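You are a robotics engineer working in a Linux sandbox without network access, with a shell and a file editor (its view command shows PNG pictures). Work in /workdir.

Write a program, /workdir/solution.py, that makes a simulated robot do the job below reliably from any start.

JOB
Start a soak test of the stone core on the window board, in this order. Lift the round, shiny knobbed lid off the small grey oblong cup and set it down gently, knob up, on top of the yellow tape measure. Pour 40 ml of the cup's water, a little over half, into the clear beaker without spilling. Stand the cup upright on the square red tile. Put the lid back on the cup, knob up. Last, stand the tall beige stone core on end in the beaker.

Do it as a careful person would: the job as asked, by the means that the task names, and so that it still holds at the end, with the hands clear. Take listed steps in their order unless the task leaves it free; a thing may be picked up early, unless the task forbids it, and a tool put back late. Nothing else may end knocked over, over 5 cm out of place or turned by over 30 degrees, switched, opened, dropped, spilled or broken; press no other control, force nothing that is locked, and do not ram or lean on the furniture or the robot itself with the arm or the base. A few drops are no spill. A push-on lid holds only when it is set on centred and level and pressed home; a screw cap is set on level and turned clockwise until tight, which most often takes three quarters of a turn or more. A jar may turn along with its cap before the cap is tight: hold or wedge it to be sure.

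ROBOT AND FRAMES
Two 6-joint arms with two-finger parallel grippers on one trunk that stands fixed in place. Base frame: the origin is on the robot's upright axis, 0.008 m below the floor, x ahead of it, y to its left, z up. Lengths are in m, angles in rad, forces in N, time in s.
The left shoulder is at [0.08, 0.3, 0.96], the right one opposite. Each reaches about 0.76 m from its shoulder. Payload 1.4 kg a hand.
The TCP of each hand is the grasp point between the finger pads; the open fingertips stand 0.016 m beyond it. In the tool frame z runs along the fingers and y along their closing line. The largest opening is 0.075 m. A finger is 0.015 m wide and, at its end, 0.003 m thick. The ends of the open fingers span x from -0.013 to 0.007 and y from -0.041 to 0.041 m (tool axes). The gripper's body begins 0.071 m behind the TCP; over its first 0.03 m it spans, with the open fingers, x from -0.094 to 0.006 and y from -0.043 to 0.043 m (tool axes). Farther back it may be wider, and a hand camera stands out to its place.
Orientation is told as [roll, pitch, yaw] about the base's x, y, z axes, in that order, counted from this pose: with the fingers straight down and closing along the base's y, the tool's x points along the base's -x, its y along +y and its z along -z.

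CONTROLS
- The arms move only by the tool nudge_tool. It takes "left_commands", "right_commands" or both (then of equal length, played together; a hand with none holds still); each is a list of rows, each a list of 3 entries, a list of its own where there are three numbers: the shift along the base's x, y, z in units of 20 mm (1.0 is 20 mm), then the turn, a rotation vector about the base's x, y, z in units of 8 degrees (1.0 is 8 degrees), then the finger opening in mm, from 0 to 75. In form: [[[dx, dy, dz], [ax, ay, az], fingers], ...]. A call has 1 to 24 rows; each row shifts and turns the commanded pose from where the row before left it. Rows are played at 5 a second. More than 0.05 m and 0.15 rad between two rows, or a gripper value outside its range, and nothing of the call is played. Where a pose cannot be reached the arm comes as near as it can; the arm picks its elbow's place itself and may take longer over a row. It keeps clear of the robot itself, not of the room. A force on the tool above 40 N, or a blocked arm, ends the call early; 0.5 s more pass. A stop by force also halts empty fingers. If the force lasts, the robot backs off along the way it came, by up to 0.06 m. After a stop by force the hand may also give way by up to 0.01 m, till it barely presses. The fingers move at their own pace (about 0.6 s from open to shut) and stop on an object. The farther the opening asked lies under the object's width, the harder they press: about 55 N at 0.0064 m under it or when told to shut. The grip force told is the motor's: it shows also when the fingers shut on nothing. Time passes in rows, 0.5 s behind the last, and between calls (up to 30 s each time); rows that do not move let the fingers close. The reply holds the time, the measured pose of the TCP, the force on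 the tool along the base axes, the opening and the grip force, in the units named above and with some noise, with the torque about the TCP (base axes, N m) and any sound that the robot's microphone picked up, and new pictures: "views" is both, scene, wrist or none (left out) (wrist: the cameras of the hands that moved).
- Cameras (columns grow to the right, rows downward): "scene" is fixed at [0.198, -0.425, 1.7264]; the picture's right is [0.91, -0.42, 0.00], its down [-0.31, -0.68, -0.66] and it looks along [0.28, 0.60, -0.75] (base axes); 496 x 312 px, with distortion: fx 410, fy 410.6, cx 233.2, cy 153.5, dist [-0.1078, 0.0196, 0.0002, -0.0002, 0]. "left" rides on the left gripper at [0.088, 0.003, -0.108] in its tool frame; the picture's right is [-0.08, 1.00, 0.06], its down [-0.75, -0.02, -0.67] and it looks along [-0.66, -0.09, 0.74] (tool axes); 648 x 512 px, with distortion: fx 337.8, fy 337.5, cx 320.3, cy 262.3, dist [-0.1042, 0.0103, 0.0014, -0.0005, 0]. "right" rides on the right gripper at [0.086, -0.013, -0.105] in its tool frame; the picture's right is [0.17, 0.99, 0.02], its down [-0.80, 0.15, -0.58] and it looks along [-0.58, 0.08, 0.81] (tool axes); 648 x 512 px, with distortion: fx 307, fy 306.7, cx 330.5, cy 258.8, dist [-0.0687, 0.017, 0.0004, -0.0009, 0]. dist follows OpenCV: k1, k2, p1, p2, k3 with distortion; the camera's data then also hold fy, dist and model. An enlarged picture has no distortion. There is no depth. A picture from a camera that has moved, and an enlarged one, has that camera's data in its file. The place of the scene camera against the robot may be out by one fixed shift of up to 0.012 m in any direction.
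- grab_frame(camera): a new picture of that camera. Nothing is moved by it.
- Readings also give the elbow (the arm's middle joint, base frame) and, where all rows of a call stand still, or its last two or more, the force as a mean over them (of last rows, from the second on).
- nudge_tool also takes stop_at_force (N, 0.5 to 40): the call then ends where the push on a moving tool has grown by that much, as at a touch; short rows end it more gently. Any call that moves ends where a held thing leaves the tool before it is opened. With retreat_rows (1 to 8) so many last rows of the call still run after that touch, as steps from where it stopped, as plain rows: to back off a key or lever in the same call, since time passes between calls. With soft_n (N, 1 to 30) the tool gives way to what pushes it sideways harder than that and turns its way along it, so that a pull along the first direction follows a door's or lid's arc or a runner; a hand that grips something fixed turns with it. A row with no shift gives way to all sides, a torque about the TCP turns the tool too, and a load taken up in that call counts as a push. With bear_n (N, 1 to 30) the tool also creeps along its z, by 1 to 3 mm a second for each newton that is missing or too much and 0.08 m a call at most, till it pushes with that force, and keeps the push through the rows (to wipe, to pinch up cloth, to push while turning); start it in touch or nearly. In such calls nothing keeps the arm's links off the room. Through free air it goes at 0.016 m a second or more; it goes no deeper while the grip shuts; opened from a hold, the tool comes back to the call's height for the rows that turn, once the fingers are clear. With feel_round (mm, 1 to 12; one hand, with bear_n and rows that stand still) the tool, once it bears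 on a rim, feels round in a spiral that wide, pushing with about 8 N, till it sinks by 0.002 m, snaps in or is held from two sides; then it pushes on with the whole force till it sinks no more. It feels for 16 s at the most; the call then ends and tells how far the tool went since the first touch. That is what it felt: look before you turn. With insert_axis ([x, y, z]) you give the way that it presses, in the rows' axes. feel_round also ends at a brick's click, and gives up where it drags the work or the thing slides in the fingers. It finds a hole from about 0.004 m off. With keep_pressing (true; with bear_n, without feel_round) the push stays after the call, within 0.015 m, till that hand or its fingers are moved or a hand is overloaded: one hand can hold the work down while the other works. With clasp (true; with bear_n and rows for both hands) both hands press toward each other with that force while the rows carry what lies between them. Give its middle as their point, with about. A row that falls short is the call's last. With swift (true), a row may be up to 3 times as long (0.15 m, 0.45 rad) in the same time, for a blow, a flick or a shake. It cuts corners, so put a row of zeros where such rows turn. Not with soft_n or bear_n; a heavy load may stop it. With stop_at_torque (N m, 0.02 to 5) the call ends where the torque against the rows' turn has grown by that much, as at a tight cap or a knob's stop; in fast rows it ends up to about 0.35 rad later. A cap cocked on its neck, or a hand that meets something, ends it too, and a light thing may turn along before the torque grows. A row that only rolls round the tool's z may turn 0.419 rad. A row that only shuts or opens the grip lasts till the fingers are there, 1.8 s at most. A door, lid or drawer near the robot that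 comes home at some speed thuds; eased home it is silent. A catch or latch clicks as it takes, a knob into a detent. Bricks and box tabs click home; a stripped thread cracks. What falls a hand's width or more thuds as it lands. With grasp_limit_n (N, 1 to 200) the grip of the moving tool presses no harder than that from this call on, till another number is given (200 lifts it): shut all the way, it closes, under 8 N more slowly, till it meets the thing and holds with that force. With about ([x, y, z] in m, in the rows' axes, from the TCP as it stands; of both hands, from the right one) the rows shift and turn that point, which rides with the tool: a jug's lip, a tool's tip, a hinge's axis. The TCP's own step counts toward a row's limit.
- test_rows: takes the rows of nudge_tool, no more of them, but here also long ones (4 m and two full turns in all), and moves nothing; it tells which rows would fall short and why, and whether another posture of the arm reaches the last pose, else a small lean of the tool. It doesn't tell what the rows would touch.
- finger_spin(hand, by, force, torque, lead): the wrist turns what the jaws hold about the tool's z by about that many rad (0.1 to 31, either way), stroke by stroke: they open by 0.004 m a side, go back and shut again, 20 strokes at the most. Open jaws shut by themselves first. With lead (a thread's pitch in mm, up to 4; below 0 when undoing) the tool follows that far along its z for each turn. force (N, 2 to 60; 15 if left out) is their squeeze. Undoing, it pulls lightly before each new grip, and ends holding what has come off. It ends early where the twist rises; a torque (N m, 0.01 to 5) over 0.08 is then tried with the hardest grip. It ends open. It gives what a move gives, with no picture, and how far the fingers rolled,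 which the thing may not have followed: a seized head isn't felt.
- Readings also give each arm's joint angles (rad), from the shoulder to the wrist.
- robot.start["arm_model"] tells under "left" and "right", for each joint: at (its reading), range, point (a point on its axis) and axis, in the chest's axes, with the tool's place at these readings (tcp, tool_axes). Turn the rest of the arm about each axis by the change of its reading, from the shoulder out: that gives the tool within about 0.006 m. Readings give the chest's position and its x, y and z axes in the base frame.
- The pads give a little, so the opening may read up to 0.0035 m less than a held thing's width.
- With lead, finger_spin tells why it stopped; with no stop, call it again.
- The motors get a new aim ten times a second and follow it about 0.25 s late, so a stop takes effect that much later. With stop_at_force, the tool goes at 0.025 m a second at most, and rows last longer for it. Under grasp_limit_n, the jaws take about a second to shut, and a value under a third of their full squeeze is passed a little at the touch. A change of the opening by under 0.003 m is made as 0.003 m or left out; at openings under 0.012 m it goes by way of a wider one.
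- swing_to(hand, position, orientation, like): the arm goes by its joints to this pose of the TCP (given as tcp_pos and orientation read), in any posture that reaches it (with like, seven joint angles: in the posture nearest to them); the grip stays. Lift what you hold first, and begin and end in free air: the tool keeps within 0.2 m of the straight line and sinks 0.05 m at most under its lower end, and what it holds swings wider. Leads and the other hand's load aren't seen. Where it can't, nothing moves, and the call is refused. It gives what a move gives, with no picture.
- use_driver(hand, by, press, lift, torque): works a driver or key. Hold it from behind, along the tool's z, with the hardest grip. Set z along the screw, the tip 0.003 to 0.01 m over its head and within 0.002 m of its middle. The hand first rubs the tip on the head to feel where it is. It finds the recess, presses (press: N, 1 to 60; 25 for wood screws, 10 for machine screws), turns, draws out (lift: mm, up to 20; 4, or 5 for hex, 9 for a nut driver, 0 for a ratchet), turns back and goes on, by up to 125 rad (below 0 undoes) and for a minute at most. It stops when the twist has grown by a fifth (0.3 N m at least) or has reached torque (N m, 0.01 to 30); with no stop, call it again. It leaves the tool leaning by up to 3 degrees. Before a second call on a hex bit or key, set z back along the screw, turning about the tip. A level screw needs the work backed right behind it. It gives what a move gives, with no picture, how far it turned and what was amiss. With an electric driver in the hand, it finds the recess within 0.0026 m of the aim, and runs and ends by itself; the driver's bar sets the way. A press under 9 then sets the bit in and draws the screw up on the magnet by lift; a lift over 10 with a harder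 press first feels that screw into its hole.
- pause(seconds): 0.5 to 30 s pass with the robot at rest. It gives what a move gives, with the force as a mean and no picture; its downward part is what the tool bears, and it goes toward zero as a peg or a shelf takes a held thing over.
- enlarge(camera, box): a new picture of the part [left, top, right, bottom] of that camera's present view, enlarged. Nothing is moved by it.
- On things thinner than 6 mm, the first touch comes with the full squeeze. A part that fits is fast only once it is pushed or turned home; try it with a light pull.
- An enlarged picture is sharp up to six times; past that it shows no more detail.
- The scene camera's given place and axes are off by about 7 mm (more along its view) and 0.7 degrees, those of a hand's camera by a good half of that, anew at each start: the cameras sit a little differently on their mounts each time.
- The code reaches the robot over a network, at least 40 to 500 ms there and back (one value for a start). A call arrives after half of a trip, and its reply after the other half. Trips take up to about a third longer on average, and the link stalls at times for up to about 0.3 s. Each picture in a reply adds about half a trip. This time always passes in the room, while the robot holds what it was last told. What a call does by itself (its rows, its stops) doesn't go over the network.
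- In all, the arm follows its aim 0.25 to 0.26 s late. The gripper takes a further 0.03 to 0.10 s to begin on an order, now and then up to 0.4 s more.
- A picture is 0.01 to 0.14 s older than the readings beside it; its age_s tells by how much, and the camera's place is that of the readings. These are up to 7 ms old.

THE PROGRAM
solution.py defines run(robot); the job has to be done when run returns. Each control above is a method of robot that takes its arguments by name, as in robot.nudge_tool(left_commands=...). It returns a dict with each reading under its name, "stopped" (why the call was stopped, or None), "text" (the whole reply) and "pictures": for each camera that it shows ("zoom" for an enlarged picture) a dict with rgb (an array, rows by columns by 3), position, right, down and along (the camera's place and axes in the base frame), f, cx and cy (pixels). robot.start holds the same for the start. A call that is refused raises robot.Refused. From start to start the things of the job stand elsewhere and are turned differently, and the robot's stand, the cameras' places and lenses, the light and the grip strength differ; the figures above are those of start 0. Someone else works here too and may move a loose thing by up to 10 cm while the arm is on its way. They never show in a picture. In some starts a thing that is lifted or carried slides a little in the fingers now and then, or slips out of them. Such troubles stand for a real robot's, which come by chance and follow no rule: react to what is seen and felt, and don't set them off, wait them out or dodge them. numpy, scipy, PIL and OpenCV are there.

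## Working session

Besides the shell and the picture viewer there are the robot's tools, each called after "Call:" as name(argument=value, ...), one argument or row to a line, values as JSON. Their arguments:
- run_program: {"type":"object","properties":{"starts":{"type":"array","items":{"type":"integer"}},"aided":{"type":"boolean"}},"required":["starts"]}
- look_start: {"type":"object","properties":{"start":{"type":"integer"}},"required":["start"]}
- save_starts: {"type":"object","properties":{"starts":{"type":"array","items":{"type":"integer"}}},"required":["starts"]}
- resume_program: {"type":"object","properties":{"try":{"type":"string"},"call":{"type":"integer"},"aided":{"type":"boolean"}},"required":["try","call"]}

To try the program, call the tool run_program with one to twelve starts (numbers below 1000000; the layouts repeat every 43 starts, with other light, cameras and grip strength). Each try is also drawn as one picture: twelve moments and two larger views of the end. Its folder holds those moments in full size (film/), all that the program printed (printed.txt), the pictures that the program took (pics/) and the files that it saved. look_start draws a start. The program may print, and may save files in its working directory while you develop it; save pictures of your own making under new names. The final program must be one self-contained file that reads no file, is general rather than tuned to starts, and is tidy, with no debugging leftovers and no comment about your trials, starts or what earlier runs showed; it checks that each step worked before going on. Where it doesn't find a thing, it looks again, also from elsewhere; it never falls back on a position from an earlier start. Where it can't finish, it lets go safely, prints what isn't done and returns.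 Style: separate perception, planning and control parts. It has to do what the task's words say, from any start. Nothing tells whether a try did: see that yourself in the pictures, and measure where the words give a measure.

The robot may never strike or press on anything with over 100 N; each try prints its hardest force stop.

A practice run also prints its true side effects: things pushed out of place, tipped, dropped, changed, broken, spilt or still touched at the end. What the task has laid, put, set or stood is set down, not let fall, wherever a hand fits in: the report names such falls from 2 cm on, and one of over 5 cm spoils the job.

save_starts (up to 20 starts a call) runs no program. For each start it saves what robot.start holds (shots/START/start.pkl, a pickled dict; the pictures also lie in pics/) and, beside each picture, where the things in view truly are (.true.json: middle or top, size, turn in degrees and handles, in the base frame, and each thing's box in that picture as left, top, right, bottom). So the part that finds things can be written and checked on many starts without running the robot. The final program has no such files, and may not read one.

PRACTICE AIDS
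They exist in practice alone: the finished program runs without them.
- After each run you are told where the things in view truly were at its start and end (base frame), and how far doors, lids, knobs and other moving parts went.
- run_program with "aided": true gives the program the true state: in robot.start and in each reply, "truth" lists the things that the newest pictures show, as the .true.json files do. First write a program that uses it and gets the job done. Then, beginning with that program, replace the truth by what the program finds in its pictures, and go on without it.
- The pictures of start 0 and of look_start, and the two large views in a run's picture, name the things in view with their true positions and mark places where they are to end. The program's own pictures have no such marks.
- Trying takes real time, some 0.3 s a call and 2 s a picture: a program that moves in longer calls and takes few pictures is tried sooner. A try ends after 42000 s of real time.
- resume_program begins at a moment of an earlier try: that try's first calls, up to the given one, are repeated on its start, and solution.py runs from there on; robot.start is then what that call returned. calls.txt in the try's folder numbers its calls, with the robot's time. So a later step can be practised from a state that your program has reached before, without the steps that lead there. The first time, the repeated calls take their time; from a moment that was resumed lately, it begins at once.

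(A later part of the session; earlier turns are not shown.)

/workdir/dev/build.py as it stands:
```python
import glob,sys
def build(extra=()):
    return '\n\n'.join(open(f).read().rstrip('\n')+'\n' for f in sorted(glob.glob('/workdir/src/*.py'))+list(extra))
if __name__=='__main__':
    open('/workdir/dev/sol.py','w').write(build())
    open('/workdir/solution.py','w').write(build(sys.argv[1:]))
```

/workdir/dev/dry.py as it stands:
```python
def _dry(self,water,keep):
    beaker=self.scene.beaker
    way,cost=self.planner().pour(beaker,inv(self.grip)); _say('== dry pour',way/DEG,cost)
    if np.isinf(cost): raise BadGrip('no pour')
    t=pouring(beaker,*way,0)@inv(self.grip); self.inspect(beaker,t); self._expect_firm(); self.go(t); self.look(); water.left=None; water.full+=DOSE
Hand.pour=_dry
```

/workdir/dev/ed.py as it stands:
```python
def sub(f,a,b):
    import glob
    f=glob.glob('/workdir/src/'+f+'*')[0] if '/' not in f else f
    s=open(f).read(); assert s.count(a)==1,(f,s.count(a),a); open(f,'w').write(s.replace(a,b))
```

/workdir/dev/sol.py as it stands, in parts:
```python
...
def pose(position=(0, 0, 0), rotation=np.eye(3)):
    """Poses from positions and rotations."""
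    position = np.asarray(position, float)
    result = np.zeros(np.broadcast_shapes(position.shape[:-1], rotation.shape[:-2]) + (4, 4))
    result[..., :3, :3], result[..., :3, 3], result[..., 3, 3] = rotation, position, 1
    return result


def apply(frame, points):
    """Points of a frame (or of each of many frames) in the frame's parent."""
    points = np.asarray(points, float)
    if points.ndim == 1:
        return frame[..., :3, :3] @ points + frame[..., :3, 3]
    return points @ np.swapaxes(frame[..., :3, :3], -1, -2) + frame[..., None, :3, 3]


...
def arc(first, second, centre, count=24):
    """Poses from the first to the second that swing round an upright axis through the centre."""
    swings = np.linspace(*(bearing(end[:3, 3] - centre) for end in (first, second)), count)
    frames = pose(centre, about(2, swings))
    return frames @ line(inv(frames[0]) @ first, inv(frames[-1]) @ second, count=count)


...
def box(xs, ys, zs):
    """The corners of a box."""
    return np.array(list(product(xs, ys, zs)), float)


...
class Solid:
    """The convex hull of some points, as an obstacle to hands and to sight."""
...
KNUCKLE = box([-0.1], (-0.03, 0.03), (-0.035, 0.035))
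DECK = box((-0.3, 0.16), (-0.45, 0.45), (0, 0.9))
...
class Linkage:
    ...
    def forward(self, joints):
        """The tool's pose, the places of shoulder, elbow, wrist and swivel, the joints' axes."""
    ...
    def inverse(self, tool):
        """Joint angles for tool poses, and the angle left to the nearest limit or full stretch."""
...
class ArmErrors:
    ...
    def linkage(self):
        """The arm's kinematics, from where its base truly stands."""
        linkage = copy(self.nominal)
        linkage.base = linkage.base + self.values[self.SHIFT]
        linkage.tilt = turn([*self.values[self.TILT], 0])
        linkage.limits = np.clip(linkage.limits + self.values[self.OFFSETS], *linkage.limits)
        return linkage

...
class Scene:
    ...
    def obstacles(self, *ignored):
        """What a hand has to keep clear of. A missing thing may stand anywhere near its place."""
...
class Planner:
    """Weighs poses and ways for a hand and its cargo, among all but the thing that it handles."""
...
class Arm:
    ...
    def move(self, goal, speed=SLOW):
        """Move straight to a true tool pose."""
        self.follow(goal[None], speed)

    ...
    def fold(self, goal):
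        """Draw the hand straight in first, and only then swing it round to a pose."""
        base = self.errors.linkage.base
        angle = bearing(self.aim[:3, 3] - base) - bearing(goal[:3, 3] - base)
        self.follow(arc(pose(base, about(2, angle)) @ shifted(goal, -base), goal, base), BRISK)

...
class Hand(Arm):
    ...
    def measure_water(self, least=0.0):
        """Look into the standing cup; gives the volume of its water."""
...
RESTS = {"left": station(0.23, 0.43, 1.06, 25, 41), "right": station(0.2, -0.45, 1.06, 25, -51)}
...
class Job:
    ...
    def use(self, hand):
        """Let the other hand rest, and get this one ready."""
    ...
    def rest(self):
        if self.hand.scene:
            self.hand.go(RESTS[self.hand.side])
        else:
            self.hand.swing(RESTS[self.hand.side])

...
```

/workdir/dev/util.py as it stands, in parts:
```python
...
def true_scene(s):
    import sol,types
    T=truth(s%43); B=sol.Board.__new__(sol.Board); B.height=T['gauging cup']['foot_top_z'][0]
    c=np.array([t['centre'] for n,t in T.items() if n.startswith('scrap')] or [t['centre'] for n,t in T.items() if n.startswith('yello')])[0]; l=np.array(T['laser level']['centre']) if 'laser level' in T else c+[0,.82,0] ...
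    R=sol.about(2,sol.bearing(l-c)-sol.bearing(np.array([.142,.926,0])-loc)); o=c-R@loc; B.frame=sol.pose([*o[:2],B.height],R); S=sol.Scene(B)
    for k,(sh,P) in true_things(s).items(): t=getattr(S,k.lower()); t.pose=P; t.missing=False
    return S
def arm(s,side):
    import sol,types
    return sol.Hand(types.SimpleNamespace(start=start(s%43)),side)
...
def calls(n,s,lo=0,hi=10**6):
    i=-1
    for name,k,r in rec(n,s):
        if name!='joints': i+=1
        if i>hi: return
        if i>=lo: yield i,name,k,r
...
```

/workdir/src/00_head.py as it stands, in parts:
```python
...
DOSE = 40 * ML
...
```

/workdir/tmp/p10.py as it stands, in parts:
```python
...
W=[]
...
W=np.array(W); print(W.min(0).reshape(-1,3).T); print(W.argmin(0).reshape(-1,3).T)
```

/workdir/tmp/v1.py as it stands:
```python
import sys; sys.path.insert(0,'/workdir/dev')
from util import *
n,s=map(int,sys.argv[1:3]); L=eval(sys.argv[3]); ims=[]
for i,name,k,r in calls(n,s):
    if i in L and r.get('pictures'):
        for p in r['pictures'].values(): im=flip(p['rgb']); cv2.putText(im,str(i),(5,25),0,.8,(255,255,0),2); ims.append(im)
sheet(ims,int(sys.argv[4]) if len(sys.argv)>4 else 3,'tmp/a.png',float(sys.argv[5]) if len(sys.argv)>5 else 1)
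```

```bash
cd /workdir && cat tmp/p10.py; cat dev/kin.py | cut -c1-240; cat tmp/kk.sh; cat > tmp/p11.py <<'E'
import sys; sys.path.insert(0,'dev')
import util, numpy as np
from sol import *
np.set_printoptions(precision=2,suppress=True,linewidth=200)
S=util.true_scene(9)
for side in ('left','right'):
    a=util.arm(9,side); P=Planner(a,S,None,.075); T=RESTS[side]; q=a.errors.linkage.inverse(T)[0]
    _,places,axes=a.errors.linkage.forward(q); x,y=axes[4],axes[3]
    k=apply(pose(places[3],np.stack([x,y,np.cross(x,y)],-1)),KNUCKLE); h=apply(T,P.points)
    print(side,places,'\nknuckle',k.min(0),k.max(0),'hand',h.min(0),h.max(0))
    p=np.r_[k,h][:,:2]; print(p[ConvexHull(p).vertices].tolist().__repr__()[:0],np.round(p[ConvexHull(p).vertices],2).tolist())
E
python3 tmp/p11.py
```

```text
import sys,time,types; sys.path.insert(0,'/workdir/dev')
from util import *; import sol; from sol import *
np.set_printoptions(precision=0,suppress=True,linewidth=200)
W=[]
for s in range(33):
    S=true_scene(s); row=[]
    for side in ('right','left'):
        h=arm(s,side); P=Planner(h,S,None,.075); base=h.errors.linkage.base
        def cl(path):
            j,sp=P.linkage.inverse(path); c=P._clearance(path,j).min(0); return [1000*c[:4].min(),1000*c[4:-2].min(),1000*c[-2:].min()]
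        if side=='right':
            up=arc(RESTS[side],h.aim,base)[-1]; f=pose(base,about(2,bearing(h.aim[:3,3]-base)-bearing(RESTS[side][:3,3]-base))); up=f@pose(-base)@RESTS[side]
            row+=cl(h.aim[None])+cl(line(h.aim,up)[2:])+cl(arc(up,RESTS[side],base))
            T=[RESTS[side],*TOURS[side]]
        else:
            T=[station(0.29, 0.3, 1.06, 18, 0),*TOURS[side]]; row+=cl(h.aim[None])+cl(line(h.aim,T[0])[2:])
        row+=cl(np.vstack([arc(a,b,base) for a,b in zip(T,T[1:])]))+cl(RESTS[side][None])
    W.append(row)
W=np.array(W); print(W.min(0).reshape(-1,3).T); print(W.argmin(0).reshape(-1,3).T)
import numpy as np, pickle, time
from scipy.spatial.transform import Rotation as Rot
def rv(v): return Rot.from_rotvec(v).as_matrix()
def logR(R): return Rot.from_matrix(R).as_rotvec()
DOWN=np.diag([-1.,1,-1])
def toolR(pitch,yaw,roll=0):
    "degrees: pitch from straight down toward azimuth yaw; roll about the fingers"
    p,y,r=np.radians([pitch,yaw,roll]); return rv([0,0,y])@rv([0,-p,0])@DOWN@rv([0,0,r])
class Kin:
    def __init__(s,start,side):
        m=start['arm_model'][side]; k=[0,1,3,4,5,6]
        s.at=np.array(m['at'])[k]; s.rng=np.array(m['range'])[k]
        c=np.array([0,0,.96]); s.pt=np.array(m['point'])[k]+c; s.ax=np.array(m['axis'])[k]; s.ax/=np.linalg.norm(s.ax,axis=1)[:,None]
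        s.tcp=np.array(m['tcp'])+c; s.R=Rot.from_matrix(np.array(m['tool_axes']).T).as_matrix()
        s.sg=-1 if side=='left' else 1
        s.w=(s.pt[4]-s.tcp)@s.R; s.w[0]=((s.pt[5]-s.tcp)@s.R)[0]; s.w[1]=0
    def fk(s,q,all=False):
        R=np.eye(3); t=np.zeros(3); P=[];A=[]
        for i in range(6):
            P.append(R@s.pt[i]+t);A.append(R@s.ax[i])
            Ri=rv(s.ax[i]*(q[i]-s.at[i])); t=t+R@(s.pt[i]-Ri@s.pt[i]); R=R@Ri
        if all: return R@s.tcp+t,R@s.R,np.array(P),np.array(A)
        return R@s.tcp+t,R@s.R
    def ik(s,p,R,q0):
        q=np.array(q0,float)
        for _ in range(60):
            p1,R1,P,A=s.fk(q,True); e=np.r_[p-p1,0.2*logR(R@R1.T)]
            if np.linalg.norm(e)<1e-5: break
            J=np.vstack([np.cross(A,p1-P).T,0.2*A.T]); d=np.linalg.solve(J.T@J+1e-5*np.eye(6),J.T@e)
            q=np.clip(q+d*min(1,0.4/np.abs(d).max()),s.rng[:,0],s.rng[:,1])
        return q,np.linalg.norm(e)
class Arm:
    def __init__(s,robot,side,log):
        s.robot=robot;s.side=side;s.k=Kin(robot.start,side) if 'arm_model' in robot.start else None;s.log=log;s.upd(robot.start); s.cp=s.p.copy(); s.cR=s.R.copy(); s.g=75
    def upd(s,r):
        s.r=r;s.p=np.array(r[s.side+'_tcp_pos']);s.R=Rot.from_euler('xyz',r[s.side+'_orientation']).as_matrix()@DOWN
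        s.q=np.array(r[s.side+'_joint angles'])[[0,1,3,4,5,6]]
    def play(s,poses,g=None,**kw):
        rows=[]
        if g is not None: s.g=g
        for p,R in poses:
            rows.append([((p-s.cp)/0.02).tolist(),(np.degrees(logR(R@s.cR.T))/8).tolist(),s.g]); s.cp=np.array(p);s.cR=R
        v=kw.pop('views',None)
        for i in range(0,len(rows),24):
            k=dict(kw)
            if v and i+24>=len(rows): k['views']=v
            r=s.robot.nudge_tool(**{s.side+'_commands':rows[i:i+24]},**k); s.upd(r)
            if r['stopped']: print('STOP',r['stopped']); break
        r['cmd']=(s.side,s.cp.copy(),s.cR.copy()); s.log.append(r)
        print(s.side,'t',r['time_s'],'p',s.p,'err mm',np.round((s.p-s.cp)*1000,1),'deg',np.round(np.degrees(logR(s.R@s.cR.T)),2),'F',r[s.side+'_wrist_force'],'open',r[s.side+'_opening'])
        return r
    def line(s,p,R=None,step=0.03,astep=0.1,hold=1,**kw):
        R=s.cR if R is None else R; p=np.array(p,float); w=logR(R@s.cR.T)
        n=int(max(1,np.ceil(np.linalg.norm(p-s.cp)/step),np.ceil(np.linalg.norm(w)/astep)))
        return s.play([(s.cp+(p-s.cp)*t,rv(w*t)@s.cR) for t in list(np.arange(1,n+1)/n)+[1]*hold],**kw)
export OMP_NUM_THREADS=1; cd /workdir
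python3 tmp/kin.py "list($1)[::2]" > tmp/k0.txt 2>&1 & python3 tmp/kin.py "list($1)[1::2]" > tmp/k1.txt 2>&1; wait
cat tmp/k0.txt tmp/k1.txt | sort -n | grep -v "^[0-9]* sim [0-9]*s cpu [0-9]*s \(([a-z ]*) \)\?L:lid L:cup L:lid L:core$" | cut -c1-${2:-170}
left [[ 0.08  0.31  0.96]
 [-0.01  0.25  1.2 ]
 [ 0.18  0.39  1.3 ]
 [ 0.21  0.41  1.23]] 
knuckle [0.25 0.43 1.24] [0.31 0.5  1.3 ] hand [0.11 0.33 1.04] [0.31 0.51 1.24]
 [[0.16, 0.45], [0.11, 0.35], [0.13, 0.33], [0.24, 0.36], [0.31, 0.42], [0.31, 0.45], [0.27, 0.5], [0.23, 0.51]]
right [[ 0.07 -0.31  0.96]
 [-0.   -0.24  1.2 ]
 [ 0.16 -0.4   1.3 ]
 [ 0.18 -0.43  1.23]] 
knuckle [ 0.21 -0.52  1.24] [ 0.28 -0.46  1.3 ] hand [ 0.08 -0.53  1.04] [ 0.28 -0.32  1.24]
 [[0.28, -0.45], [0.23, -0.38], [0.1, -0.32], [0.08, -0.34], [0.13, -0.46], [0.18, -0.53], [0.23, -0.52], [0.28, -0.48]]
```

```bash
cd /workdir && python3 - <<'E'
import sys; sys.path.insert(0,'dev')
from ed import sub
sub('20','''# The edges of a finger that''','''# The room that the left arm takes up at rest.
AT_REST = np.r_[box((-0.06, 0.04), (0.2, 0.3), (0.9, 1.35)),
                box((0.15, 0.3), (0.39, 0.53), (0.9, 1.35))]
# The edges of a finger that''')
sub('50','''        self.obstacles = [*scene.obstacles(thing), Solid(DECK), Solid(column)]
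''','''        other_arm = AT_REST * [1, -np.sign(self.linkage.base[1]), 1]
        self.obstacles = [*scene.obstacles(thing), *map(Solid, (other_arm, DECK, column))]
''')
sub('90','''        if self.left.aim[2, 3] < 1:
            self.right.fold(RESTS["right"])
''','''        self.right.fold(RESTS["right"])
        if self.left.aim[2, 3] < 1:
''')
sub('90','''            water.left = self.hand.measure_water()
''','''            water.left = self.measure_water()
''')
sub('90','''                self.use(move.arm)
                if move.place is place and pour and self.water.full is None:
                    self.water.full = self.water.left = self.hand.measure_water(1.3 * DOSE)
''','''                if move.place is place and pour and self.water.full is None:
                    self.water.full = self.water.left = self.measure_water(1.3 * DOSE)
                self.use(move.arm)
''')
sub('90','''    def set_aside(self):''','''    def measure_water(self, least=0.0):
        """The water in the cup, as this hand sees it, or else the other one."""
        with suppress(NoOutlook):
            return self.hand.measure_water(least)
        self.use(self.right if self.hand is self.left else self.left)
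        return self.hand.measure_water(least)

    def set_aside(self):''')
E
sed -i 's/c\[4:-2\].min(),1000\*c\[-2:\]/c[4:-3].min(),1000*c[-3:]/' tmp/p10.py; python3 dev/build.py; python3 tmp/p10.py; cat tmp/kin.py | cut -c1-250
```

```text
[[-44. -36.   2. -10.  40.  -3.  25.  36.  31.]
 [  8.  23.  40.  40.  40.   8.  27.  40.  40.]
 [ 34.  19.  40.  40.  40.  40.  34.  40.  40.]]
[[19 19  9 21  0 10  3 31 19]
 [31 31  0  0  0 15  7  0  0]
 [ 5  3  0  0  0  0 16  0  0]]
"""kinematic simulation of the whole job with true poses"""
import sys,time,types; sys.path.insert(0,'/workdir/dev')
from util import *; import sol; from sol import *
ROWS=[0]; OUT=[]
def _send(self,c,**k):
    j,sp=self.errors.nominal.inverse(c); ROWS[0]+=len(c)+4
    if sp.min()<-.03: OUT.append('!limit %.2f %s %s'%(sp.min(),'/'.join(f.name for f in __import__('traceback').extract_stack()[-6:-2]),j[sp.argmin()].round(2)))
    self._note(self.aim,self.opening or W[0]); self.command=c[-1]
W=[0]; Arm._send=_send; ArmErrors.true_tool=lambda s,p:p.tool
def pic(self):
    v=copy(self.view); v.posture=self.posture; v.given=self.aim@self.mount; v.place(); self.view=v; ROWS[0]+=4; return v
Arm.picture=pic; Arm.close_up=lambda s,p:None; sol.seat=lambda v,t,g:g; sol.calibrate_mount=lambda v:None; Board.align=lambda *a:True
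def mw(v,c): return 74*ML if J.water.full is None else 34*ML
sol.gauge=mw
def chk(self,t,v):
    s=max([x[2] for x in self._fitter(t,[v])._sightings(t.pose)] or [0]); SH[t.name]=s
    if s>.5: t.missing=False
    return s>.3
SH={}; Scene.check=chk
tk=Hand.take
def take(self,m): W[0]=m.grasps.width; OUT.append(self.side[0].upper()+':'+m.thing.name+'*'*(W[0]<.01)); tk(self,m)
Arm.weigh=lambda s:None
Hand.take=take
rk=Planner.route
def route(self,a,b):
    try: p=rk(self,a,b)
    except Trouble:
        pickle.dump((self,a,b),open('/workdir/tmp/route.pkl','wb')); raise
    run=np.r_[0,norm(np.diff(p[:,:3,3],axis=0),axis=1).cumsum()]; c=self._clearance(p,self.linkage.inverse(p)[0]); r=self._risk(c,run[:,None])
    if r>.4: k=(np.minimum(c[0],c[-1])-c.min(0)).argmax(); OUT.append('risk%.1f(o%d %dmm)'%(r,k,1000*c.min(0)[k]))
    return p
Planner.route=route
sol.print=lambda *a: OUT.append(' '.join(map(str,a))) if not str(a[0]).startswith(('Done','Poured')) else None
def jiggle(S,rng):
    t=S.things[rng.integers(1,6)]
    for _ in range(100):
        d=about(2,rng.uniform(0,7))[:,0]*rng.uniform(.04,.1); P=shifted(t.pose,d)@pose(rotation=about(2,rng.uniform(-.5,.5))); X=apply(P,skin(t.shape.corners,.01)); B=apply(inv(S.board.frame),X)
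        if B[:,0].min()>.01 and B[:,0].max()<.255 and B[:,1].min()>.14 and B[:,1].max()<.81 and min(x.distance(X).min() for o in S.things[1:] if o is not t for x in o.solids())>.012:
            t.pose=P
            if t is S.cup: S.lid.pose=shifted(S.lid.pose,d)
            return t.name
for s in eval(sys.argv[1]):
    S=true_scene(s%100); OUT.clear(); ROWS[0]=0; t=time.process_time()
    if s>=100: OUT.append('(%s moved)'%jiggle(S,np.random.default_rng(s)))
    J=Job(types.SimpleNamespace(start=start(s%100),pause=lambda seconds:0,Refused=KeyError))
    def survey_():
        J.scene=J.left.scene=S
        for h,p in ((J.left,TOURS['left'][-1]),(J.right,RESTS['right'])): h.aim=p; h._note(p,.075)
    J.survey=survey_; J.run(); print(s,'sim %.0fs cpu %.0fs'%(ROWS[0]*.2,time.process_time()-t),*OUT[:14],flush=True)
```

```bash
cd /workdir && cat >> tmp/p10.py <<'E'
for s in (2,4,5,8,9,13,21,26,27): print(s,W[s][:15])
h=arm(9,'right'); print(arc(RESTS['right'],RESTS['right'],h.errors.linkage.base).shape)
E
python3 tmp/p10.py | tail -10; bash tmp/kk.sh "range(33)"
```

```text
2 [25. 40. 40. 40. 40. 40. 40. 40. 40. 23. 40. 40. 40. 40. 40.]
4 [40. 40. 40. 40. 40. 40. 40. 40. 40. -5. 40. 40. 40. 40. 40.]
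5 [-8. 40. 34. -2. 40. 35. 22. 40. 40. 23. 40. 40. 40. 40. 40.]
8 [40. 40. 40. 40. 40. 40. 40. 40. 40. 24. 40. 40. 40. 40. 40.]
9 [-29.  40.  40. -24.  40.  40.   2.  40.  40.   3.  40.  40.  40.  40.  40.]
13 [40. 40. 40. 40. 40. 40. 40. 40. 40. 40. 40. 40. 40. 40. 40.]
21 [ 13.  40.  40.  29.  40.  40.  40.  40.  40. -10.  40.  40.  40.  40.  40.]
26 [-0. 40. 40. 16. 40. 40. 40. 40. 40. 29. 40. 40. 40. 40. 40.]
27 [-30.  40.  40. -24.  40.  40.   3.  40.  40.   4.  40.  40.  40.  40.  40.]
(24, 4, 4)
1 sim 219s cpu 7s L:lid R:cup L:cup L:lid L:core
3 sim 201s cpu 7s L:lid L:cup* L:cup L:lid L:core
5 sim 223s cpu 6s L:lid R:cup L:cup L:lid L:core
6 sim 257s cpu 6s L:lid R:cup L:cup L:lid R:core L:core
8 sim 215s cpu 6s L:lid R:cup L:cup L:lid L:core
11 sim 258s cpu 6s L:lid R:cup L:cup L:lid R:core L:core
13 sim 191s cpu 7s L:lid L:core risk0.7(o6 29mm) L:cup L:lid L:core
17 sim 217s cpu 6s L:lid R:cup L:cup L:lid L:core
23 sim 219s cpu 6s L:lid R:cup* L:cup L:lid L:core
25 sim 217s cpu 6s L:lid R:cup L:cup L:lid L:core
26 sim 193s cpu 6s L:lid L:cup* L:cup L:lid L:core
28 sim 222s cpu 6s L:lid R:cup L:cup L:lid L:core
29 sim 207s cpu 5s R:lid L:cup L:lid R:core
32 sim 218s cpu 6s L:lid R:cup L:cup L:lid L:core
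```

```bash
cd /workdir && cat tmp/g2.py; python3 tmp/g2.py 10 | cut -c1-260; sed -n '40,50p' runs/014_start26/calls.txt | cut -c1-150
```

```text
import sys,glob; sys.path.insert(0,'/workdir/dev')
from util import *; from sol import *
np.set_printoptions(precision=0,suppress=True)
for d in sorted(glob.glob('runs/0*_start*/rec.pkl')):
    n,s=d.split('/')[1].split('_start'); n=int(n); s=int(s)
    if n<int(sys.argv[1]): continue
    T={}; pend=None
    for i,name,k,r in calls(n,s):
        if name=='joints': continue
        now={t['name']:t for t in r.get('truth') or []}; T.update(now)
        if pend and obj in now: print('    landed',(np.array(now[obj]['centre'])-c0)*1000@F,'tilt',now[obj].get('tilt')); pend=None
        if name!='nudge_tool': continue
        side=[x for x in k if x.endswith('commands')][0].split('_')[0]; p=np.array(r[side+'_tcp_pos'])
        if 'grasp_limit_n' in k and T:
            p0=p; obj=min((x for x in ('plug','gauging cup','stone core') if x in T),key=lambda x:norm(T[x]['centre'][:2]-p[:2])+(abs(r[side+'_opening']-.02)>.01)*(x=='plug')); c0=np.array(T[obj]['centre'])
            R=Rotation.from_euler('xyz',r[side+'_orientation']).as_matrix(); F=about(2,bearing(R[:,1])-np.pi/2)
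        if r['stopped'] and 'left the' in r['stopped']: print(n,s,i,obj,'hand had gone (along fingers, across, up)',(p-p0)*1000@F,[l for l in r['text'].split('\n') if 'sound' in l or 'thud' in l]); pend=1
10 2 44 gauging cup hand had gone (along fingers, across, up) [-68. -10. 116.] []
    landed [-56. -85. -10.] tilt 85
10 27 91 stone core hand had gone (along fingers, across, up) [-88.  -2. 115.] []
    landed [-54.  -6.  -1.] tilt 0
10 27 103 stone core hand had gone (along fingers, across, up) [-107.   14.  127.] []
    landed [-96.  10.  -1.] tilt 0
11 2 48 gauging cup hand had gone (along fingers, across, up) [-37. -19. 112.] []
    landed [13. 14.  0.] tilt 0
11 2 105 stone core hand had gone (along fingers, across, up) [18. -5. 85.] []
    landed [-2.  1.  0.] tilt 0
11 8 94 gauging cup hand had gone (along fingers, across, up) [-74.  51. 112.] []
    landed [-50.  33.  -1.] tilt 0
14 2 74 plug hand had gone (along fingers, across, up) [ 4.  1. 29.] []
    landed [1. 0. 0.] tilt 0
14 26 94 plug hand had gone (along fingers, across, up) [ 4. -0. 32.] []
    landed [3. 1. 0.] tilt 0
14 26 106 plug hand had gone (along fingers, across, up) [ 3.  0. 27.] []
    landed [2. 1. 0.] tilt 0
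14 8 107 plug hand had gone (along fingers, across, up) [ 2.  0. 56.] []
    landed [2. 1. 0.] tilt 0
14 9 77 plug hand had gone (along fingers, across, up) [ 2. -1. 26.] []
    landed [2. 1. 0.] tilt 0
40 63.5 s grab_frame
41 66.0 s nudge_tool
42 66.1 s grab_frame
43 67.1 s nudge_tool
44 67.9 s nudge_tool
45 69.6 s nudge_tool
46 69.7 s grab_frame
47 73.4 s nudge_tool
48 74.8 s nudge_tool
49 75.0 s grab_frame
50 76.8 s nudge_tool
```

```bash
cd /workdir && cat > dev/rep.py <<'E'
import sys; sys.path.insert(0,'/workdir/dev')
import util
N,S,LO,HI,FORCE=14,26,43,54,15
def run(robot):
    for i,name,k,_ in util.calls(N,S,LO,HI):
        if name=='joints': continue
        if 'grasp_limit_n' in k: k['grasp_limit_n']=FORCE
        r=getattr(robot,name)(**k)
        t=[t for t in r.get('truth') or [] if t['name']=='gauging cup']
        if name=='nudge_tool': print(i,r['time_s'],r['left_tcp_pos'],r['left_opening'],r['left_grasp_force'],t and (t[0]['centre'],t[0]['tilt']),r['stopped'])
        if r['stopped']: break
E
cp dev/rep.py solution.py
```

```text
(no output)
```

Call:
resume_program(
  try="014_start26",
  call=42,
  aided=true,
)

```text
start 26: the program ran to its end; ended at 74 s after 5 calls; force stops 0; side effects: something was spilt; the hand isn't clear of small scoop; picture: runs/015_start26/film.png
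truly, at the start (base frame, m): plug middle [0.508, 0.053, 0.963], turned -72.0 degrees; tape measure middle [0.443, 0.161, 0.902], turned -3.0 degrees; gauging cup middle [0.508, 0.053, 0.912], turned -72.0 degrees; test beaker middle [0.515, 0.253, 0.92], turned -73.0 degrees; lifted quarry tile middle [0.439, 0.427, 0.884], turned 108.0 degrees; stone core middle [0.525, -0.048, 0.947], turned 175.0 degrees; laser level middle [0.488, 0.668, 0.995], turned -106.0 degrees; scrap of red barrier tape middle [0.47, -0.152, 0.88], its own corners [[0.39, -0.143, 0.875], [0.401, -0.193, 0.879], [0.55, -0.161, 0.877], [0.54, -0.112, 0.875]], 81% lying open; yellow card middle [0.374, -0.096, 0.875], its own corners [[0.349, -0.067, 0.875], [0.348, -0.122, 0.875], [0.398, -0.124, 0.875], [0.399, -0.069, 0.875]], 100% lying open
truly, at the end (base frame, m): plug middle [0.442, 0.162, 0.942], turned -61.0 degrees; tape measure middle [0.443, 0.161, 0.902], turned -3.0 degrees; gauging cup middle [0.42, 0.036, 0.912], turned -33.0 degrees; test beaker middle [0.515, 0.253, 0.92], turned -73.0 degrees; lifted quarry tile middle [0.439, 0.427, 0.884], turned 108.0 degrees; stone core middle [0.525, -0.048, 0.947], turned 175.0 degrees; yellow card middle [0.374, -0.096, 0.875], its own corners [[0.349, -0.067, 0.875], [0.348, -0.122, 0.875], [0.398, -0.124, 0.875], [0.399, -0.069, 0.875]], 100% lying open; scrap of red barrier tape middle [0.47, -0.152, 0.88], its own corners [[0.39, -0.143, 0.875], [0.401, -0.193, 0.879], [0.55, -0.161, 0.877], [0.54, -0.112, 0.875]], 81% lying open
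43 67.5 [0.4793, 0.0349, 0.9523] 0.0028 32.1 ([0.507, 0.053, 0.912], 0) None
44 68.3 [0.4802, 0.0329, 0.9531] 0.0028 17.3 ([0.508, 0.051, 0.913], 0) None
45 69.9 [0.4803, 0.0327, 0.9786] 0.0028 17.0 ([0.508, 0.051, 0.938], 0) None
47 73.9 [0.3831, -0.0122, 0.9843] 0.0 38.1 ([0.42, 0.036, 0.912], 0) stopped in row 13 (left hand): the held thing left the tool; the commanded pose is now the measured one
```

```bash
cd /workdir && python3 dev/build.py dev/spy.py dev/dry.py
```

```text
(no output)
```

Call:
run_program(
  starts=[9,29,5,27,6,11,32,12],
  aided=true,
)

```text
start 9: the program ran to its end; ended at 187 s after 139 calls; force stops 0; side effects: none; picture: runs/016_start9/film.png
truly, at the start (base frame, m): plug middle [0.453, -0.034, 0.957], turned -160.0 degrees; tape measure middle [0.361, 0.062, 0.896], turned 14.0 degrees; gauging cup middle [0.453, -0.034, 0.906], turned -160.0 degrees; test beaker middle [0.52, 0.102, 0.913], turned 14.0 degrees; lifted quarry tile middle [0.435, 0.378, 0.878], turned 52.0 degrees; stone core middle [0.529, -0.165, 0.941], turned -3.0 degrees; scrap of red barrier tape middle [0.432, -0.23, 0.874], its own corners [[0.352, -0.219, 0.868], [0.362, -0.27, 0.872], [0.512, -0.242, 0.871], [0.504, -0.193, 0.868]], 81% lying open; yellow card middle [0.338, -0.171, 0.869], its own corners [[0.315, -0.142, 0.868], [0.311, -0.197, 0.868], [0.361, -0.2, 0.868], [0.365, -0.145, 0.869]], 100% lying open; laser level head middle [0.483, 0.587, 1.023], turned to 0.0 degrees (shut 0.0, open 360.0); laser level middle [0.478, 0.588, 0.989], turned -108.0 degrees; laser level power button middle [0.414, 0.609, 0.91], slid to -0.0 (shut 0.0, open 0.003); offcut of red cord middle [0.461, 0.685, 0.873]
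truly, at the end (base frame, m): plug middle [0.437, 0.377, 0.977], turned -105.0 degrees; tape measure middle [0.361, 0.062, 0.896], turned 14.0 degrees; gauging cup middle [0.435, 0.378, 0.926], turned -170.0 degrees; test beaker middle [0.52, 0.102, 0.913], turned 14.0 degrees; lifted quarry tile middle [0.435, 0.378, 0.878], turned 52.0 degrees; stone core middle [0.522, 0.1, 0.945], turned -31.0 degrees; laser level power button middle [0.414, 0.609, 0.91], slid to -0.0 (shut 0.0, open 0.003); laser level middle [0.478, 0.588, 0.989], turned -108.0 degrees; yellow card middle [0.338, -0.171, 0.869], its own corners [[0.315, -0.142, 0.868], [0.311, -0.197, 0.868], [0.361, -0.2, 0.868], [0.365, -0.145, 0.869]], 100% lying open; scrap of red barrier tape middle [0.432, -0.23, 0.874], its own corners [[0.352, -0.219, 0.868], [0.362, -0.27, 0.872], [0.512, -0.242, 0.871], [0.504, -0.193, 0.868]], 81% lying open; offcut of red cord middle [0.461, 0.685, 0.873]; tape measure hook middle [0.403, 0.072, 0.881], slid to -0.0 (shut 0.0, open 0.074)
truly, parts that move: laser level head turns from 0 (shut) to 360 (open) degrees: 0 at the start, 0 to 0 on the way, 0 at the end; laser level power button slides from 0 (shut) to 3 (open) mm: -0 at the start, -0 to -0 on the way, -0 at the end; front window left casement turns from 0 (shut) to 75 (open) degrees: 0 at the start, 0 to 0 on the way, 0 at the end; tape measure hook slides from 0 (shut) to 74 (open) mm: -0 at the start, -0 to -0 on the way, -0 at the end; front window right casement turns from 0 (shut) to 75 (open) degrees: 0 at the start, 0 to 0 on the way, 0 at the end
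Done: find the things
Done: set the lid on the tape measure
Poured 40.8 ml of 112.1 ml.
Done: pour 40 ml into the beaker and stand the cup on the tile
Done: put the lid back on the cup
Done: stand the core in the beaker
Done: check that all still stands in its place

start 29: the program ran to its end; ended at 224 s after 146 calls; force stops 0; side effects: none; picture: runs/016_start29/film.png
truly, at the start (base frame, m): plug middle [0.618, -0.089, 0.957], turned -179.0 degrees; tape measure middle [0.567, -0.003, 0.895], turned -175.0 degrees; gauging cup middle [0.618, -0.089, 0.906], turned -179.0 degrees; test beaker middle [0.574, 0.158, 0.913], turned -146.0 degrees; lifted quarry tile middle [0.651, 0.344, 0.878], turned 28.0 degrees; stone core middle [0.71, -0.023, 0.941], turned -150.0 degrees; yellow card middle [0.55, -0.175, 0.869], its own corners [[0.527, -0.147, 0.868], [0.524, -0.201, 0.868], [0.574, -0.204, 0.868], [0.577, -0.149, 0.868]], 100% lying open; scrap of red barrier tape middle [0.646, -0.233, 0.874], its own corners [[0.565, -0.223, 0.868], [0.576, -0.274, 0.872], [0.725, -0.244, 0.87], [0.716, -0.195, 0.868]], 81% lying open; tape measure hook middle [0.526, -0.007, 0.881], slid to -0.0 (shut 0.0, open 0.073); laser level middle [0.68, 0.586, 0.989], turned -107.0 degrees
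truly, at the end (base frame, m): plug middle [0.648, 0.346, 0.977], turned -141.0 degrees; tape measure middle [0.567, -0.003, 0.895], turned -175.0 degrees; gauging cup middle [0.648, 0.345, 0.926], turned 180.0 degrees; test beaker middle [0.574, 0.158, 0.913], turned -146.0 degrees; lifted quarry tile middle [0.651, 0.344, 0.878], turned 28.0 degrees; stone core middle [0.573, 0.16, 0.945], turned -130.0 degrees
truly, parts that move: tape measure hook slides from 0 (shut) to 73 (open) mm: -0 at the start, -0 to -0 on the way, -0 at the end; laser level head turns from 0 (shut) to 360 (open) degrees: 0 at the start, 0 to 0 on the way, 0 at the end; laser level power button slides from 0 (shut) to 3 (open) mm: -0 at the start, -0 to -0 on the way, -0 at the end; front window right casement turns from 0 (shut) to 75 (open) degrees: 0 at the start, 0 to 0 on the way, 0 at the end
Done: find the things
Done: set the lid on the tape measure
Poured 40.8 ml of 112.1 ml.
Done: pour 40 ml into the beaker and stand the cup on the tile
Done: put the lid back on the cup
Done: stand the core in the beaker
Done: check that all still stands in its place

start 5: the program ran to its end; ended at 228 s after 154 calls; force stops 0; side effects: none; picture: runs/016_start5/film.png
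truly, at the start (base frame, m): plug middle [0.42, -0.052, 0.953], turned 55.0 degrees; tape measure middle [0.412, 0.109, 0.892], turned -178.0 degrees; gauging cup middle [0.42, -0.052, 0.902], turned 55.0 degrees; test beaker middle [0.541, 0.081, 0.91], turned -155.0 degrees; lifted quarry tile middle [0.49, 0.391, 0.875], turned 40.0 degrees; stone core middle [0.549, -0.102, 0.937], turned -70.0 degrees; yellow card middle [0.362, -0.142, 0.866], its own corners [[0.339, -0.113, 0.865], [0.335, -0.167, 0.865], [0.384, -0.172, 0.865], [0.389, -0.117, 0.865]], 100% lying open; scrap of red barrier tape middle [0.455, -0.203, 0.871], its own corners [[0.376, -0.19, 0.865], [0.384, -0.241, 0.869], [0.535, -0.216, 0.867], [0.527, -0.167, 0.865]], 81% lying open; tape measure hook middle [0.371, 0.107, 0.877], slid to -0.0 (shut 0.0, open 0.071); laser level middle [0.515, 0.615, 0.986], turned -109.0 degrees
truly, at the end (base frame, m): plug middle [0.492, 0.391, 0.973], turned 117.0 degrees; tape measure middle [0.412, 0.108, 0.892], turned -178.0 degrees; gauging cup middle [0.49, 0.392, 0.922], turned 9.0 degrees; test beaker middle [0.541, 0.081, 0.91], turned -155.0 degrees; lifted quarry tile middle [0.49, 0.391, 0.875], turned 40.0 degrees; stone core middle [0.541, 0.076, 0.941], turned -99.0 degrees; laser level head middle [0.52, 0.613, 1.02], turned to 0.0 degrees (shut 0.0, open 360.0); laser level middle [0.515, 0.615, 0.986], turned -109.0 degrees; yellow card middle [0.362, -0.142, 0.866], its own corners [[0.339, -0.113, 0.865], [0.335, -0.167, 0.865], [0.384, -0.172, 0.865], [0.389, -0.117, 0.865]], 100% lying open; scrap of red barrier tape middle [0.455, -0.203, 0.871], its own corners [[0.376, -0.19, 0.865], [0.384, -0.241, 0.869], [0.535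, -0.216, 0.867], [0.527, -0.167, 0.865]], 81% lying open; tape measure hook middle [0.371, 0.107, 0.877], slid to -0.0 (shut 0.0, open 0.071); offcut of red cord middle [0.499, 0.71, 0.87]
truly, parts that move: tape measure hook slides from 0 (shut) to 71 (open) mm: -0 at the start, -0 to -0 on the way, -0 at the end; laser level head turns from 0 (shut) to 360 (open) degrees: 0 at the start, 0 to 0 on the way, 0 at the end; laser level power button slides from 0 (shut) to 3 (open) mm: -0 at the start, -0 to -0 on the way, -0 at the end; front window right casement turns from 0 (shut) to 75 (open) degrees: 0 at the start, 0 to 0 on the way, 0 at the end
Done: find the things
Done: set the lid on the tape measure
Poured 40.8 ml of 112.1 ml.
Done: pour 40 ml into the beaker and stand the cup on the tile
Done: put the lid back on the cup
Done: stand the core in the beaker
Done: check that all still stands in its place

start 27: the program ran to its end; ended at 174 s after 122 calls; force stops 0; side effects: none; picture: runs/016_start27/film.png
truly, at the start (base frame, m): plug middle [0.472, 0.015, 0.958], turned 159.0 degrees; tape measure middle [0.359, 0.065, 0.898], turned -86.0 degrees; gauging cup middle [0.472, 0.015, 0.907], turned 159.0 degrees; test beaker middle [0.501, 0.128, 0.915], turned 175.0 degrees; lifted quarry tile middle [0.458, 0.397, 0.88], turned 10.0 degrees; stone core middle [0.5, -0.151, 0.942], turned 136.0 degrees; scrap of red barrier tape middle [0.43, -0.228, 0.876], its own corners [[0.35, -0.22, 0.87], [0.361, -0.27, 0.874], [0.51, -0.238, 0.872], [0.5, -0.189, 0.87]], 81% lying open; yellow card middle [0.334, -0.172, 0.871], its own corners [[0.31, -0.144, 0.87], [0.308, -0.199, 0.87], [0.358, -0.2, 0.87], [0.36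, -0.146, 0.87]], 100% lying open; tape measure hook middle [0.362, 0.023, 0.883], slid to -0.0 (shut 0.0, open 0.074); laser level middle [0.45, 0.591, 0.991], turned -106.0 degrees; offcut of red cord middle [0.405, 0.701, 0.875]
truly, at the end (base frame, m): plug middle [0.461, 0.398, 0.978], turned -167.0 degrees; tape measure middle [0.359, 0.066, 0.898], turned -86.0 degrees; gauging cup middle [0.459, 0.397, 0.927], turned -171.0 degrees; test beaker middle [0.501, 0.128, 0.915], turned 175.0 degrees; lifted quarry tile middle [0.458, 0.397, 0.88], turned 10.0 degrees; stone core middle [0.506, 0.125, 0.946], turned 137.0 degrees; laser level head middle [0.455, 0.59, 1.025], turned to 0.0 degrees (shut 0.0, open 360.0); laser level middle [0.45, 0.591, 0.991], turned -106.0 degrees; offcut of red cord middle [0.405, 0.701, 0.875]; scrap of red barrier tape middle [0.43, -0.228, 0.876], its own corners [[0.35, -0.22, 0.87], [0.361, -0.27, 0.874], [0.51, -0.238, 0.872], [0.5, -0.189, 0.87]], 81% lying open
truly, parts that move: tape measure hook slides from 0 (shut) to 74 (open) mm: -0 at the start, -0 to -0 on the way, -0 at the end; laser level head turns from 0 (shut) to 360 (open) degrees: 0 at the start, 0 to 0 on the way, 0 at the end; front window left casement turns from 0 (shut) to 75 (open) degrees: 0 at the start, 0 to 0 on the way, 0 at the end; laser level power button slides from 0 (shut) to 3 (open) mm: -0 at the start, -0 to -0 on the way, -0 at the end; front window right casement turns from 0 (shut) to 75 (open) degrees: 0 at the start, 0 to 0 on the way, 0 at the end
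Done: find the things
Done: set the lid on the tape measure
Poured 39.2 ml of 110.6 ml.
Done: pour 40 ml into the beaker and stand the cup on the tile
Done: put the lid back on the cup
Done: stand the core in the beaker
Done: check that all still stands in its place

start 6: the program ran to its end; ended at 214 s after 108 calls; force stops 0; side effects: sink drain plug is still touched; picture: runs/016_start6/film.png
truly, at the start (base frame, m): plug middle [0.593, -0.08, 0.948], turned 33.0 degrees; tape measure middle [0.596, 0.055, 0.886], turned -155.0 degrees; gauging cup middle [0.593, -0.08, 0.897], turned 33.0 degrees; test beaker middle [0.622, 0.164, 0.905], turned -82.0 degrees; lifted quarry tile middle [0.582, 0.359, 0.87], turned 175.0 degrees; stone core middle [0.703, -0.152, 0.932], turned 104.0 degrees; yellow card middle [0.528, -0.192, 0.861], its own corners [[0.504, -0.164, 0.86], [0.501, -0.219, 0.86], [0.551, -0.221, 0.86], [0.554, -0.166, 0.86]], 100% lying open; scrap of red barrier tape middle [0.623, -0.25, 0.866], its own corners [[0.543, -0.24, 0.86], [0.554, -0.29, 0.864], [0.703, -0.26, 0.862], [0.694, -0.211, 0.86]], 81% lying open; tape measure hook middle [0.559, 0.037, 0.872], slid to -0.0 (shut 0.0, open 0.071); laser level middle [0.654, 0.57, 0.981], turned -107.0 degrees
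truly, at the end (base frame, m): plug middle [0.591, 0.057, 0.983], turned 56.0 degrees; tape measure middle [0.596, 0.055, 0.886], turned -155.0 degrees; gauging cup middle [0.593, -0.08, 0.897], turned 33.0 degrees; test beaker middle [0.622, 0.164, 0.905], turned -82.0 degrees; lifted quarry tile middle [0.582, 0.359, 0.87], turned 175.0 degrees; stone core middle [0.703, -0.152, 0.932], turned 104.0 degrees; tape measure hook middle [0.559, 0.037, 0.872], slid to -0.0 (shut 0.0, open 0.071); yellow card middle [0.528, -0.192, 0.861], its own corners [[0.504, -0.164, 0.86], [0.501, -0.219, 0.86], [0.551, -0.221, 0.86], [0.554, -0.166, 0.86]], 100% lying open; scrap of red barrier tape middle [0.623, -0.25, 0.866], its own corners [[0.543, -0.24, 0.86], [0.554, -0.29, 0.864], [0.703, -0.26, 0.862], [0.694, -0.211, 0.86]], 81% lying open
truly, parts that move: tape measure hook slides from 0 (shut) to 71 (open) mm: -0 at the start, -0 to -0 on the way, -0 at the end; laser level power button slides from 0 (shut) to 3 (open) mm: -0 at the start, -0 to -0 on the way, -0 at the end; laser level head turns from 0 (shut) to 360 (open) degrees: 0 at the start, 0 to 0 on the way, 0 at the end
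Done: find the things
Trouble: the tape measure isn't where it was
Trouble: the tape measure isn't where it was
Trouble: the tape measure isn't where it was
Trouble: the tape measure isn't where it was
Trouble: the tape measure isn't where it was
Trouble: the tape measure isn't where it was
Trouble: the tape measure isn't where it was
Trouble: the tape measure isn't where it was
Trouble: the hand has no room to set the lid down
Trouble: the hand has no room to set the lid down
Trouble: the hand has no room to set the lid down
Trouble: the hand has no room to set the lid down
Trouble: the hand has no room to set the lid down
Trouble: the hand has no room to set the lid down
Trouble: the hand has no room to set the lid down
Trouble: the hand has no room to set the lid down
NOT done: set the lid on the tape measure
NOT done: pour 40 ml into the beaker and stand the cup on the tile
NOT done: put the lid back on the cup
NOT done: stand the core in the beaker
NOT done: check that all still stands in its place

start 11: the program ran to its end; ended at 278 s after 162 calls; force stops 0; side effects: none; picture: runs/016_start11/film.png
truly, at the start (base frame, m): plug middle [0.552, -0.002, 0.959], turned -116.0 degrees; tape measure middle [0.592, 0.106, 0.898], turned 95.0 degrees; gauging cup middle [0.557, -0.026, 0.908], turned -127.0 degrees; test beaker middle [0.681, 0.133, 0.916], turned 74.0 degrees; lifted quarry tile middle [0.578, 0.304, 0.881], turned 3.0 degrees; stone core middle [0.722, -0.095, 0.943], turned 161.0 degrees; yellow card middle [0.553, -0.136, 0.872], its own corners [[0.526, -0.11, 0.871], [0.529, -0.164, 0.871], [0.579, -0.162, 0.871], [0.576, -0.107, 0.871]], 100% lying open; tape measure hook middle [0.588, 0.148, 0.883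], slid to -0.0 (shut 0.0, open 0.073); scrap of red barrier tape middle [0.654, -0.183, 0.876], its own corners [[0.573, -0.182, 0.871], [0.589, -0.23, 0.875], [0.734, -0.185, 0.873], [0.72, -0.137, 0.871]], 81% lying open; laser level middle [0.599, 0.635, 0.991], turned -101.0 degrees; laser level head middle [0.604, 0.634, 1.026], turned to 0.0 degrees (shut 0.0, open 360.0)
truly, at the end (base frame, m): plug middle [0.58, 0.303, 0.979], turned -56.0 degrees; tape measure middle [0.593, 0.106, 0.898], turned 95.0 degrees; gauging cup middle [0.58, 0.304, 0.928], turned -160.0 degrees; test beaker middle [0.689, 0.051, 0.916], turned 73.0 degrees; lifted quarry tile middle [0.578, 0.304, 0.881], turned 3.0 degrees; stone core middle [0.689, 0.054, 0.947], turned -168.0 degrees; laser level power button middle [0.533, 0.648, 0.913], slid to -0.0 (shut 0.0, open 0.003); laser level head middle [0.604, 0.634, 1.026], turned to 0.0 degrees (shut 0.0, open 360.0); laser level middle [0.599, 0.635, 0.991], turned -101.0 degrees
truly, parts that move: tape measure hook slides from 0 (shut) to 73 (open) mm: -0 at the start, -0 to -0 on the way, -0 at the end; laser level head turns from 0 (shut) to 360 (open) degrees: 0 at the start, 0 to 0 on the way, 0 at the end; laser level power button slides from 0 (shut) to 3 (open) mm: -0 at the start, -0 to -0 on the way, -0 at the end; front window right casement turns from 0 (shut) to 75 (open) degrees: 0 at the start, 0 to 0 on the way, 0 at the end
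Done: find the things
Done: set the lid on the tape measure
Poured 40.0 ml of 111.3 ml.
Done: pour 40 ml into the beaker and stand the cup on the tile
Done: put the lid back on the cup
Done: stand the core in the beaker
Done: check that all still stands in its place

start 32: the program ran to its end; ended at 269 s after 164 calls; force stops 0; side effects: none; picture: runs/016_start32/film.png
truly, at the start (base frame, m): plug middle [0.543, 0.009, 0.951], turned -175.0 degrees; tape measure middle [0.405, 0.024, 0.889], turned -77.0 degrees; gauging cup middle [0.543, 0.009, 0.9], turned -175.0 degrees; test beaker middle [0.504, 0.174, 0.907], turned -52.0 degrees; lifted quarry tile middle [0.526, 0.367, 0.872], turned -79.0 degrees; stone core middle [0.541, -0.14, 0.935], turned 52.0 degrees; yellow card middle [0.37, -0.154, 0.863], its own corners [[0.347, -0.125, 0.862], [0.343, -0.18, 0.862], [0.393, -0.184, 0.862], [0.397, -0.129, 0.863]], 100% lying open; scrap of red barrier tape middle [0.465, -0.213, 0.868], its own corners [[0.385, -0.196, 0.863], [0.392, -0.248, 0.866], [0.544, -0.229, 0.866], [0.538, -0.179, 0.862]], 85% lying open; laser level middle [0.514, 0.604, 0.983], turned -108.0 degrees; offcut of red cord middle [0.491, 0.719, 0.867]
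truly, at the end (base frame, m): plug middle [0.525, 0.365, 0.971], turned -165.0 degrees; tape measure middle [0.405, 0.023, 0.889], turned -77.0 degrees; gauging cup middle [0.524, 0.366, 0.92], turned -179.0 degrees; test beaker middle [0.504, 0.174, 0.907], turned -52.0 degrees; lifted quarry tile middle [0.526, 0.367, 0.872], turned -79.0 degrees; stone core middle [0.508, 0.172, 0.939], turned 57.0 degrees; laser level head middle [0.519, 0.603, 1.017], turned to 0.0 degrees (shut 0.0, open 360.0); laser level middle [0.514, 0.604, 0.983], turned -108.0 degrees; yellow card middle [0.37, -0.154, 0.863], its own corners [[0.347, -0.125, 0.862], [0.343, -0.18, 0.862], [0.393, -0.184, 0.862], [0.397, -0.129, 0.863]], 100% lying open; scrap of red barrier tape middle [0.465, -0.213, 0.868], its own corners [[0.385, -0.196, 0.864], [0.392, -0.248, 0.866], [0.544, -0.229, 0.865], [0.538, -0.179, 0.862]], 85% lying open; offcut of red cord middle [0.491, 0.719, 0.867]
truly, parts that move: laser level head turns from 0 (shut) to 360 (open) degrees: 0 at the start, 0 to 0 on the way, 0 at the end; laser level power button slides from 0 (shut) to 3 (open) mm: -0 at the start, -0 to -0 on the way, -0 at the end; tape measure hook slides from 0 (shut) to 71 (open) mm: -0 at the start, -0 to -0 on the way, -0 at the end; front window right casement turns from 0 (shut) to 75 (open) degrees: 0 at the start, 0 to 0 on the way, 0 at the end
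Done: find the things
Done: set the lid on the tape measure
Trouble: there is no room for the hand at the cup
Poured 40.0 ml of 111.3 ml.
Done: pour 40 ml into the beaker and stand the cup on the tile
Done: put the lid back on the cup
Done: stand the core in the beaker
Done: check that all still stands in its place

start 12: the program ran to its end; ended at 215 s after 129 calls; force stops 0; side effects: none; picture: runs/016_start12/film.png
truly, at the start (base frame, m): plug middle [0.473, -0.109, 0.958], turned 142.0 degrees; tape measure middle [0.504, 0.096, 0.896], turned -158.0 degrees; gauging cup middle [0.473, -0.109, 0.907], turned 142.0 degrees; test beaker middle [0.657, 0.09, 0.914], turned -77.0 degrees; lifted quarry tile middle [0.595, 0.274, 0.879], turned -88.0 degrees; stone core middle [0.658, -0.065, 0.942], turned 17.0 degrees; yellow card middle [0.463, -0.205, 0.87], its own corners [[0.441, -0.175, 0.87], [0.435, -0.229, 0.87], [0.485, -0.235, 0.87], [0.491, -0.18, 0.87]], 100% lying open; scrap of red barrier tape middle [0.556, -0.267, 0.875], its own corners [[0.476, -0.253, 0.87], [0.484, -0.304, 0.873], [0.635, -0.282, 0.872], [0.628, -0.233, 0.87]], 81% lying open; laser level power button middle [0.568, 0.572, 0.911], slid to -0.0 (shut 0.0, open 0.003); laser level middle [0.631, 0.549, 0.99], turned -110.0 degrees; laser level head middle [0.636, 0.547, 1.024], turned to 0.0 degrees (shut 0.0, open 360.0)
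truly, at the end (base frame, m): plug middle [0.601, 0.277, 0.978], turned -178.0 degrees; tape measure middle [0.504, 0.096, 0.896], turned -158.0 degrees; gauging cup middle [0.596, 0.274, 0.927], turned -170.0 degrees; test beaker middle [0.656, 0.09, 0.914], turned -77.0 degrees; lifted quarry tile middle [0.595, 0.274, 0.879], turned -88.0 degrees; stone core middle [0.658, 0.087, 0.946], turned -3.0 degrees; yellow card middle [0.463, -0.205, 0.87], its own corners [[0.441, -0.175, 0.87], [0.435, -0.229, 0.87], [0.485, -0.235, 0.87], [0.491, -0.18, 0.87]], 100% lying open; scrap of red barrier tape middle [0.556, -0.267, 0.875], its own corners [[0.476, -0.253, 0.87], [0.484, -0.304, 0.873], [0.635, -0.282, 0.872], [0.628, -0.233, 0.87]], 81% lying open; laser level middle [0.631, 0.549, 0.99], turned -110.0 degrees
truly, parts that move: laser level power button slides from 0 (shut) to 3 (open) mm: -0 at the start, -0 to -0 on the way, -0 at the end; laser level head turns from 0 (shut) to 360 (open) degrees: 0 at the start, 0 to 0 on the way, 0 at the end; tape measure hook slides from 0 (shut) to 72 (open) mm: -0 at the start, -0 to -0 on the way, -0 at the end; front window right casement turns from 0 (shut) to 75 (open) degrees: 0 at the start, 0 to 0 on the way, 0 at the end
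Done: find the things
Done: set the lid on the tape measure
Poured 40.8 ml of 112.1 ml.
Done: pour 40 ml into the beaker and stand the cup on the tile
Done: put the lid back on the cup
Done: stand the core in the beaker
Done: check that all still stands in its place
```

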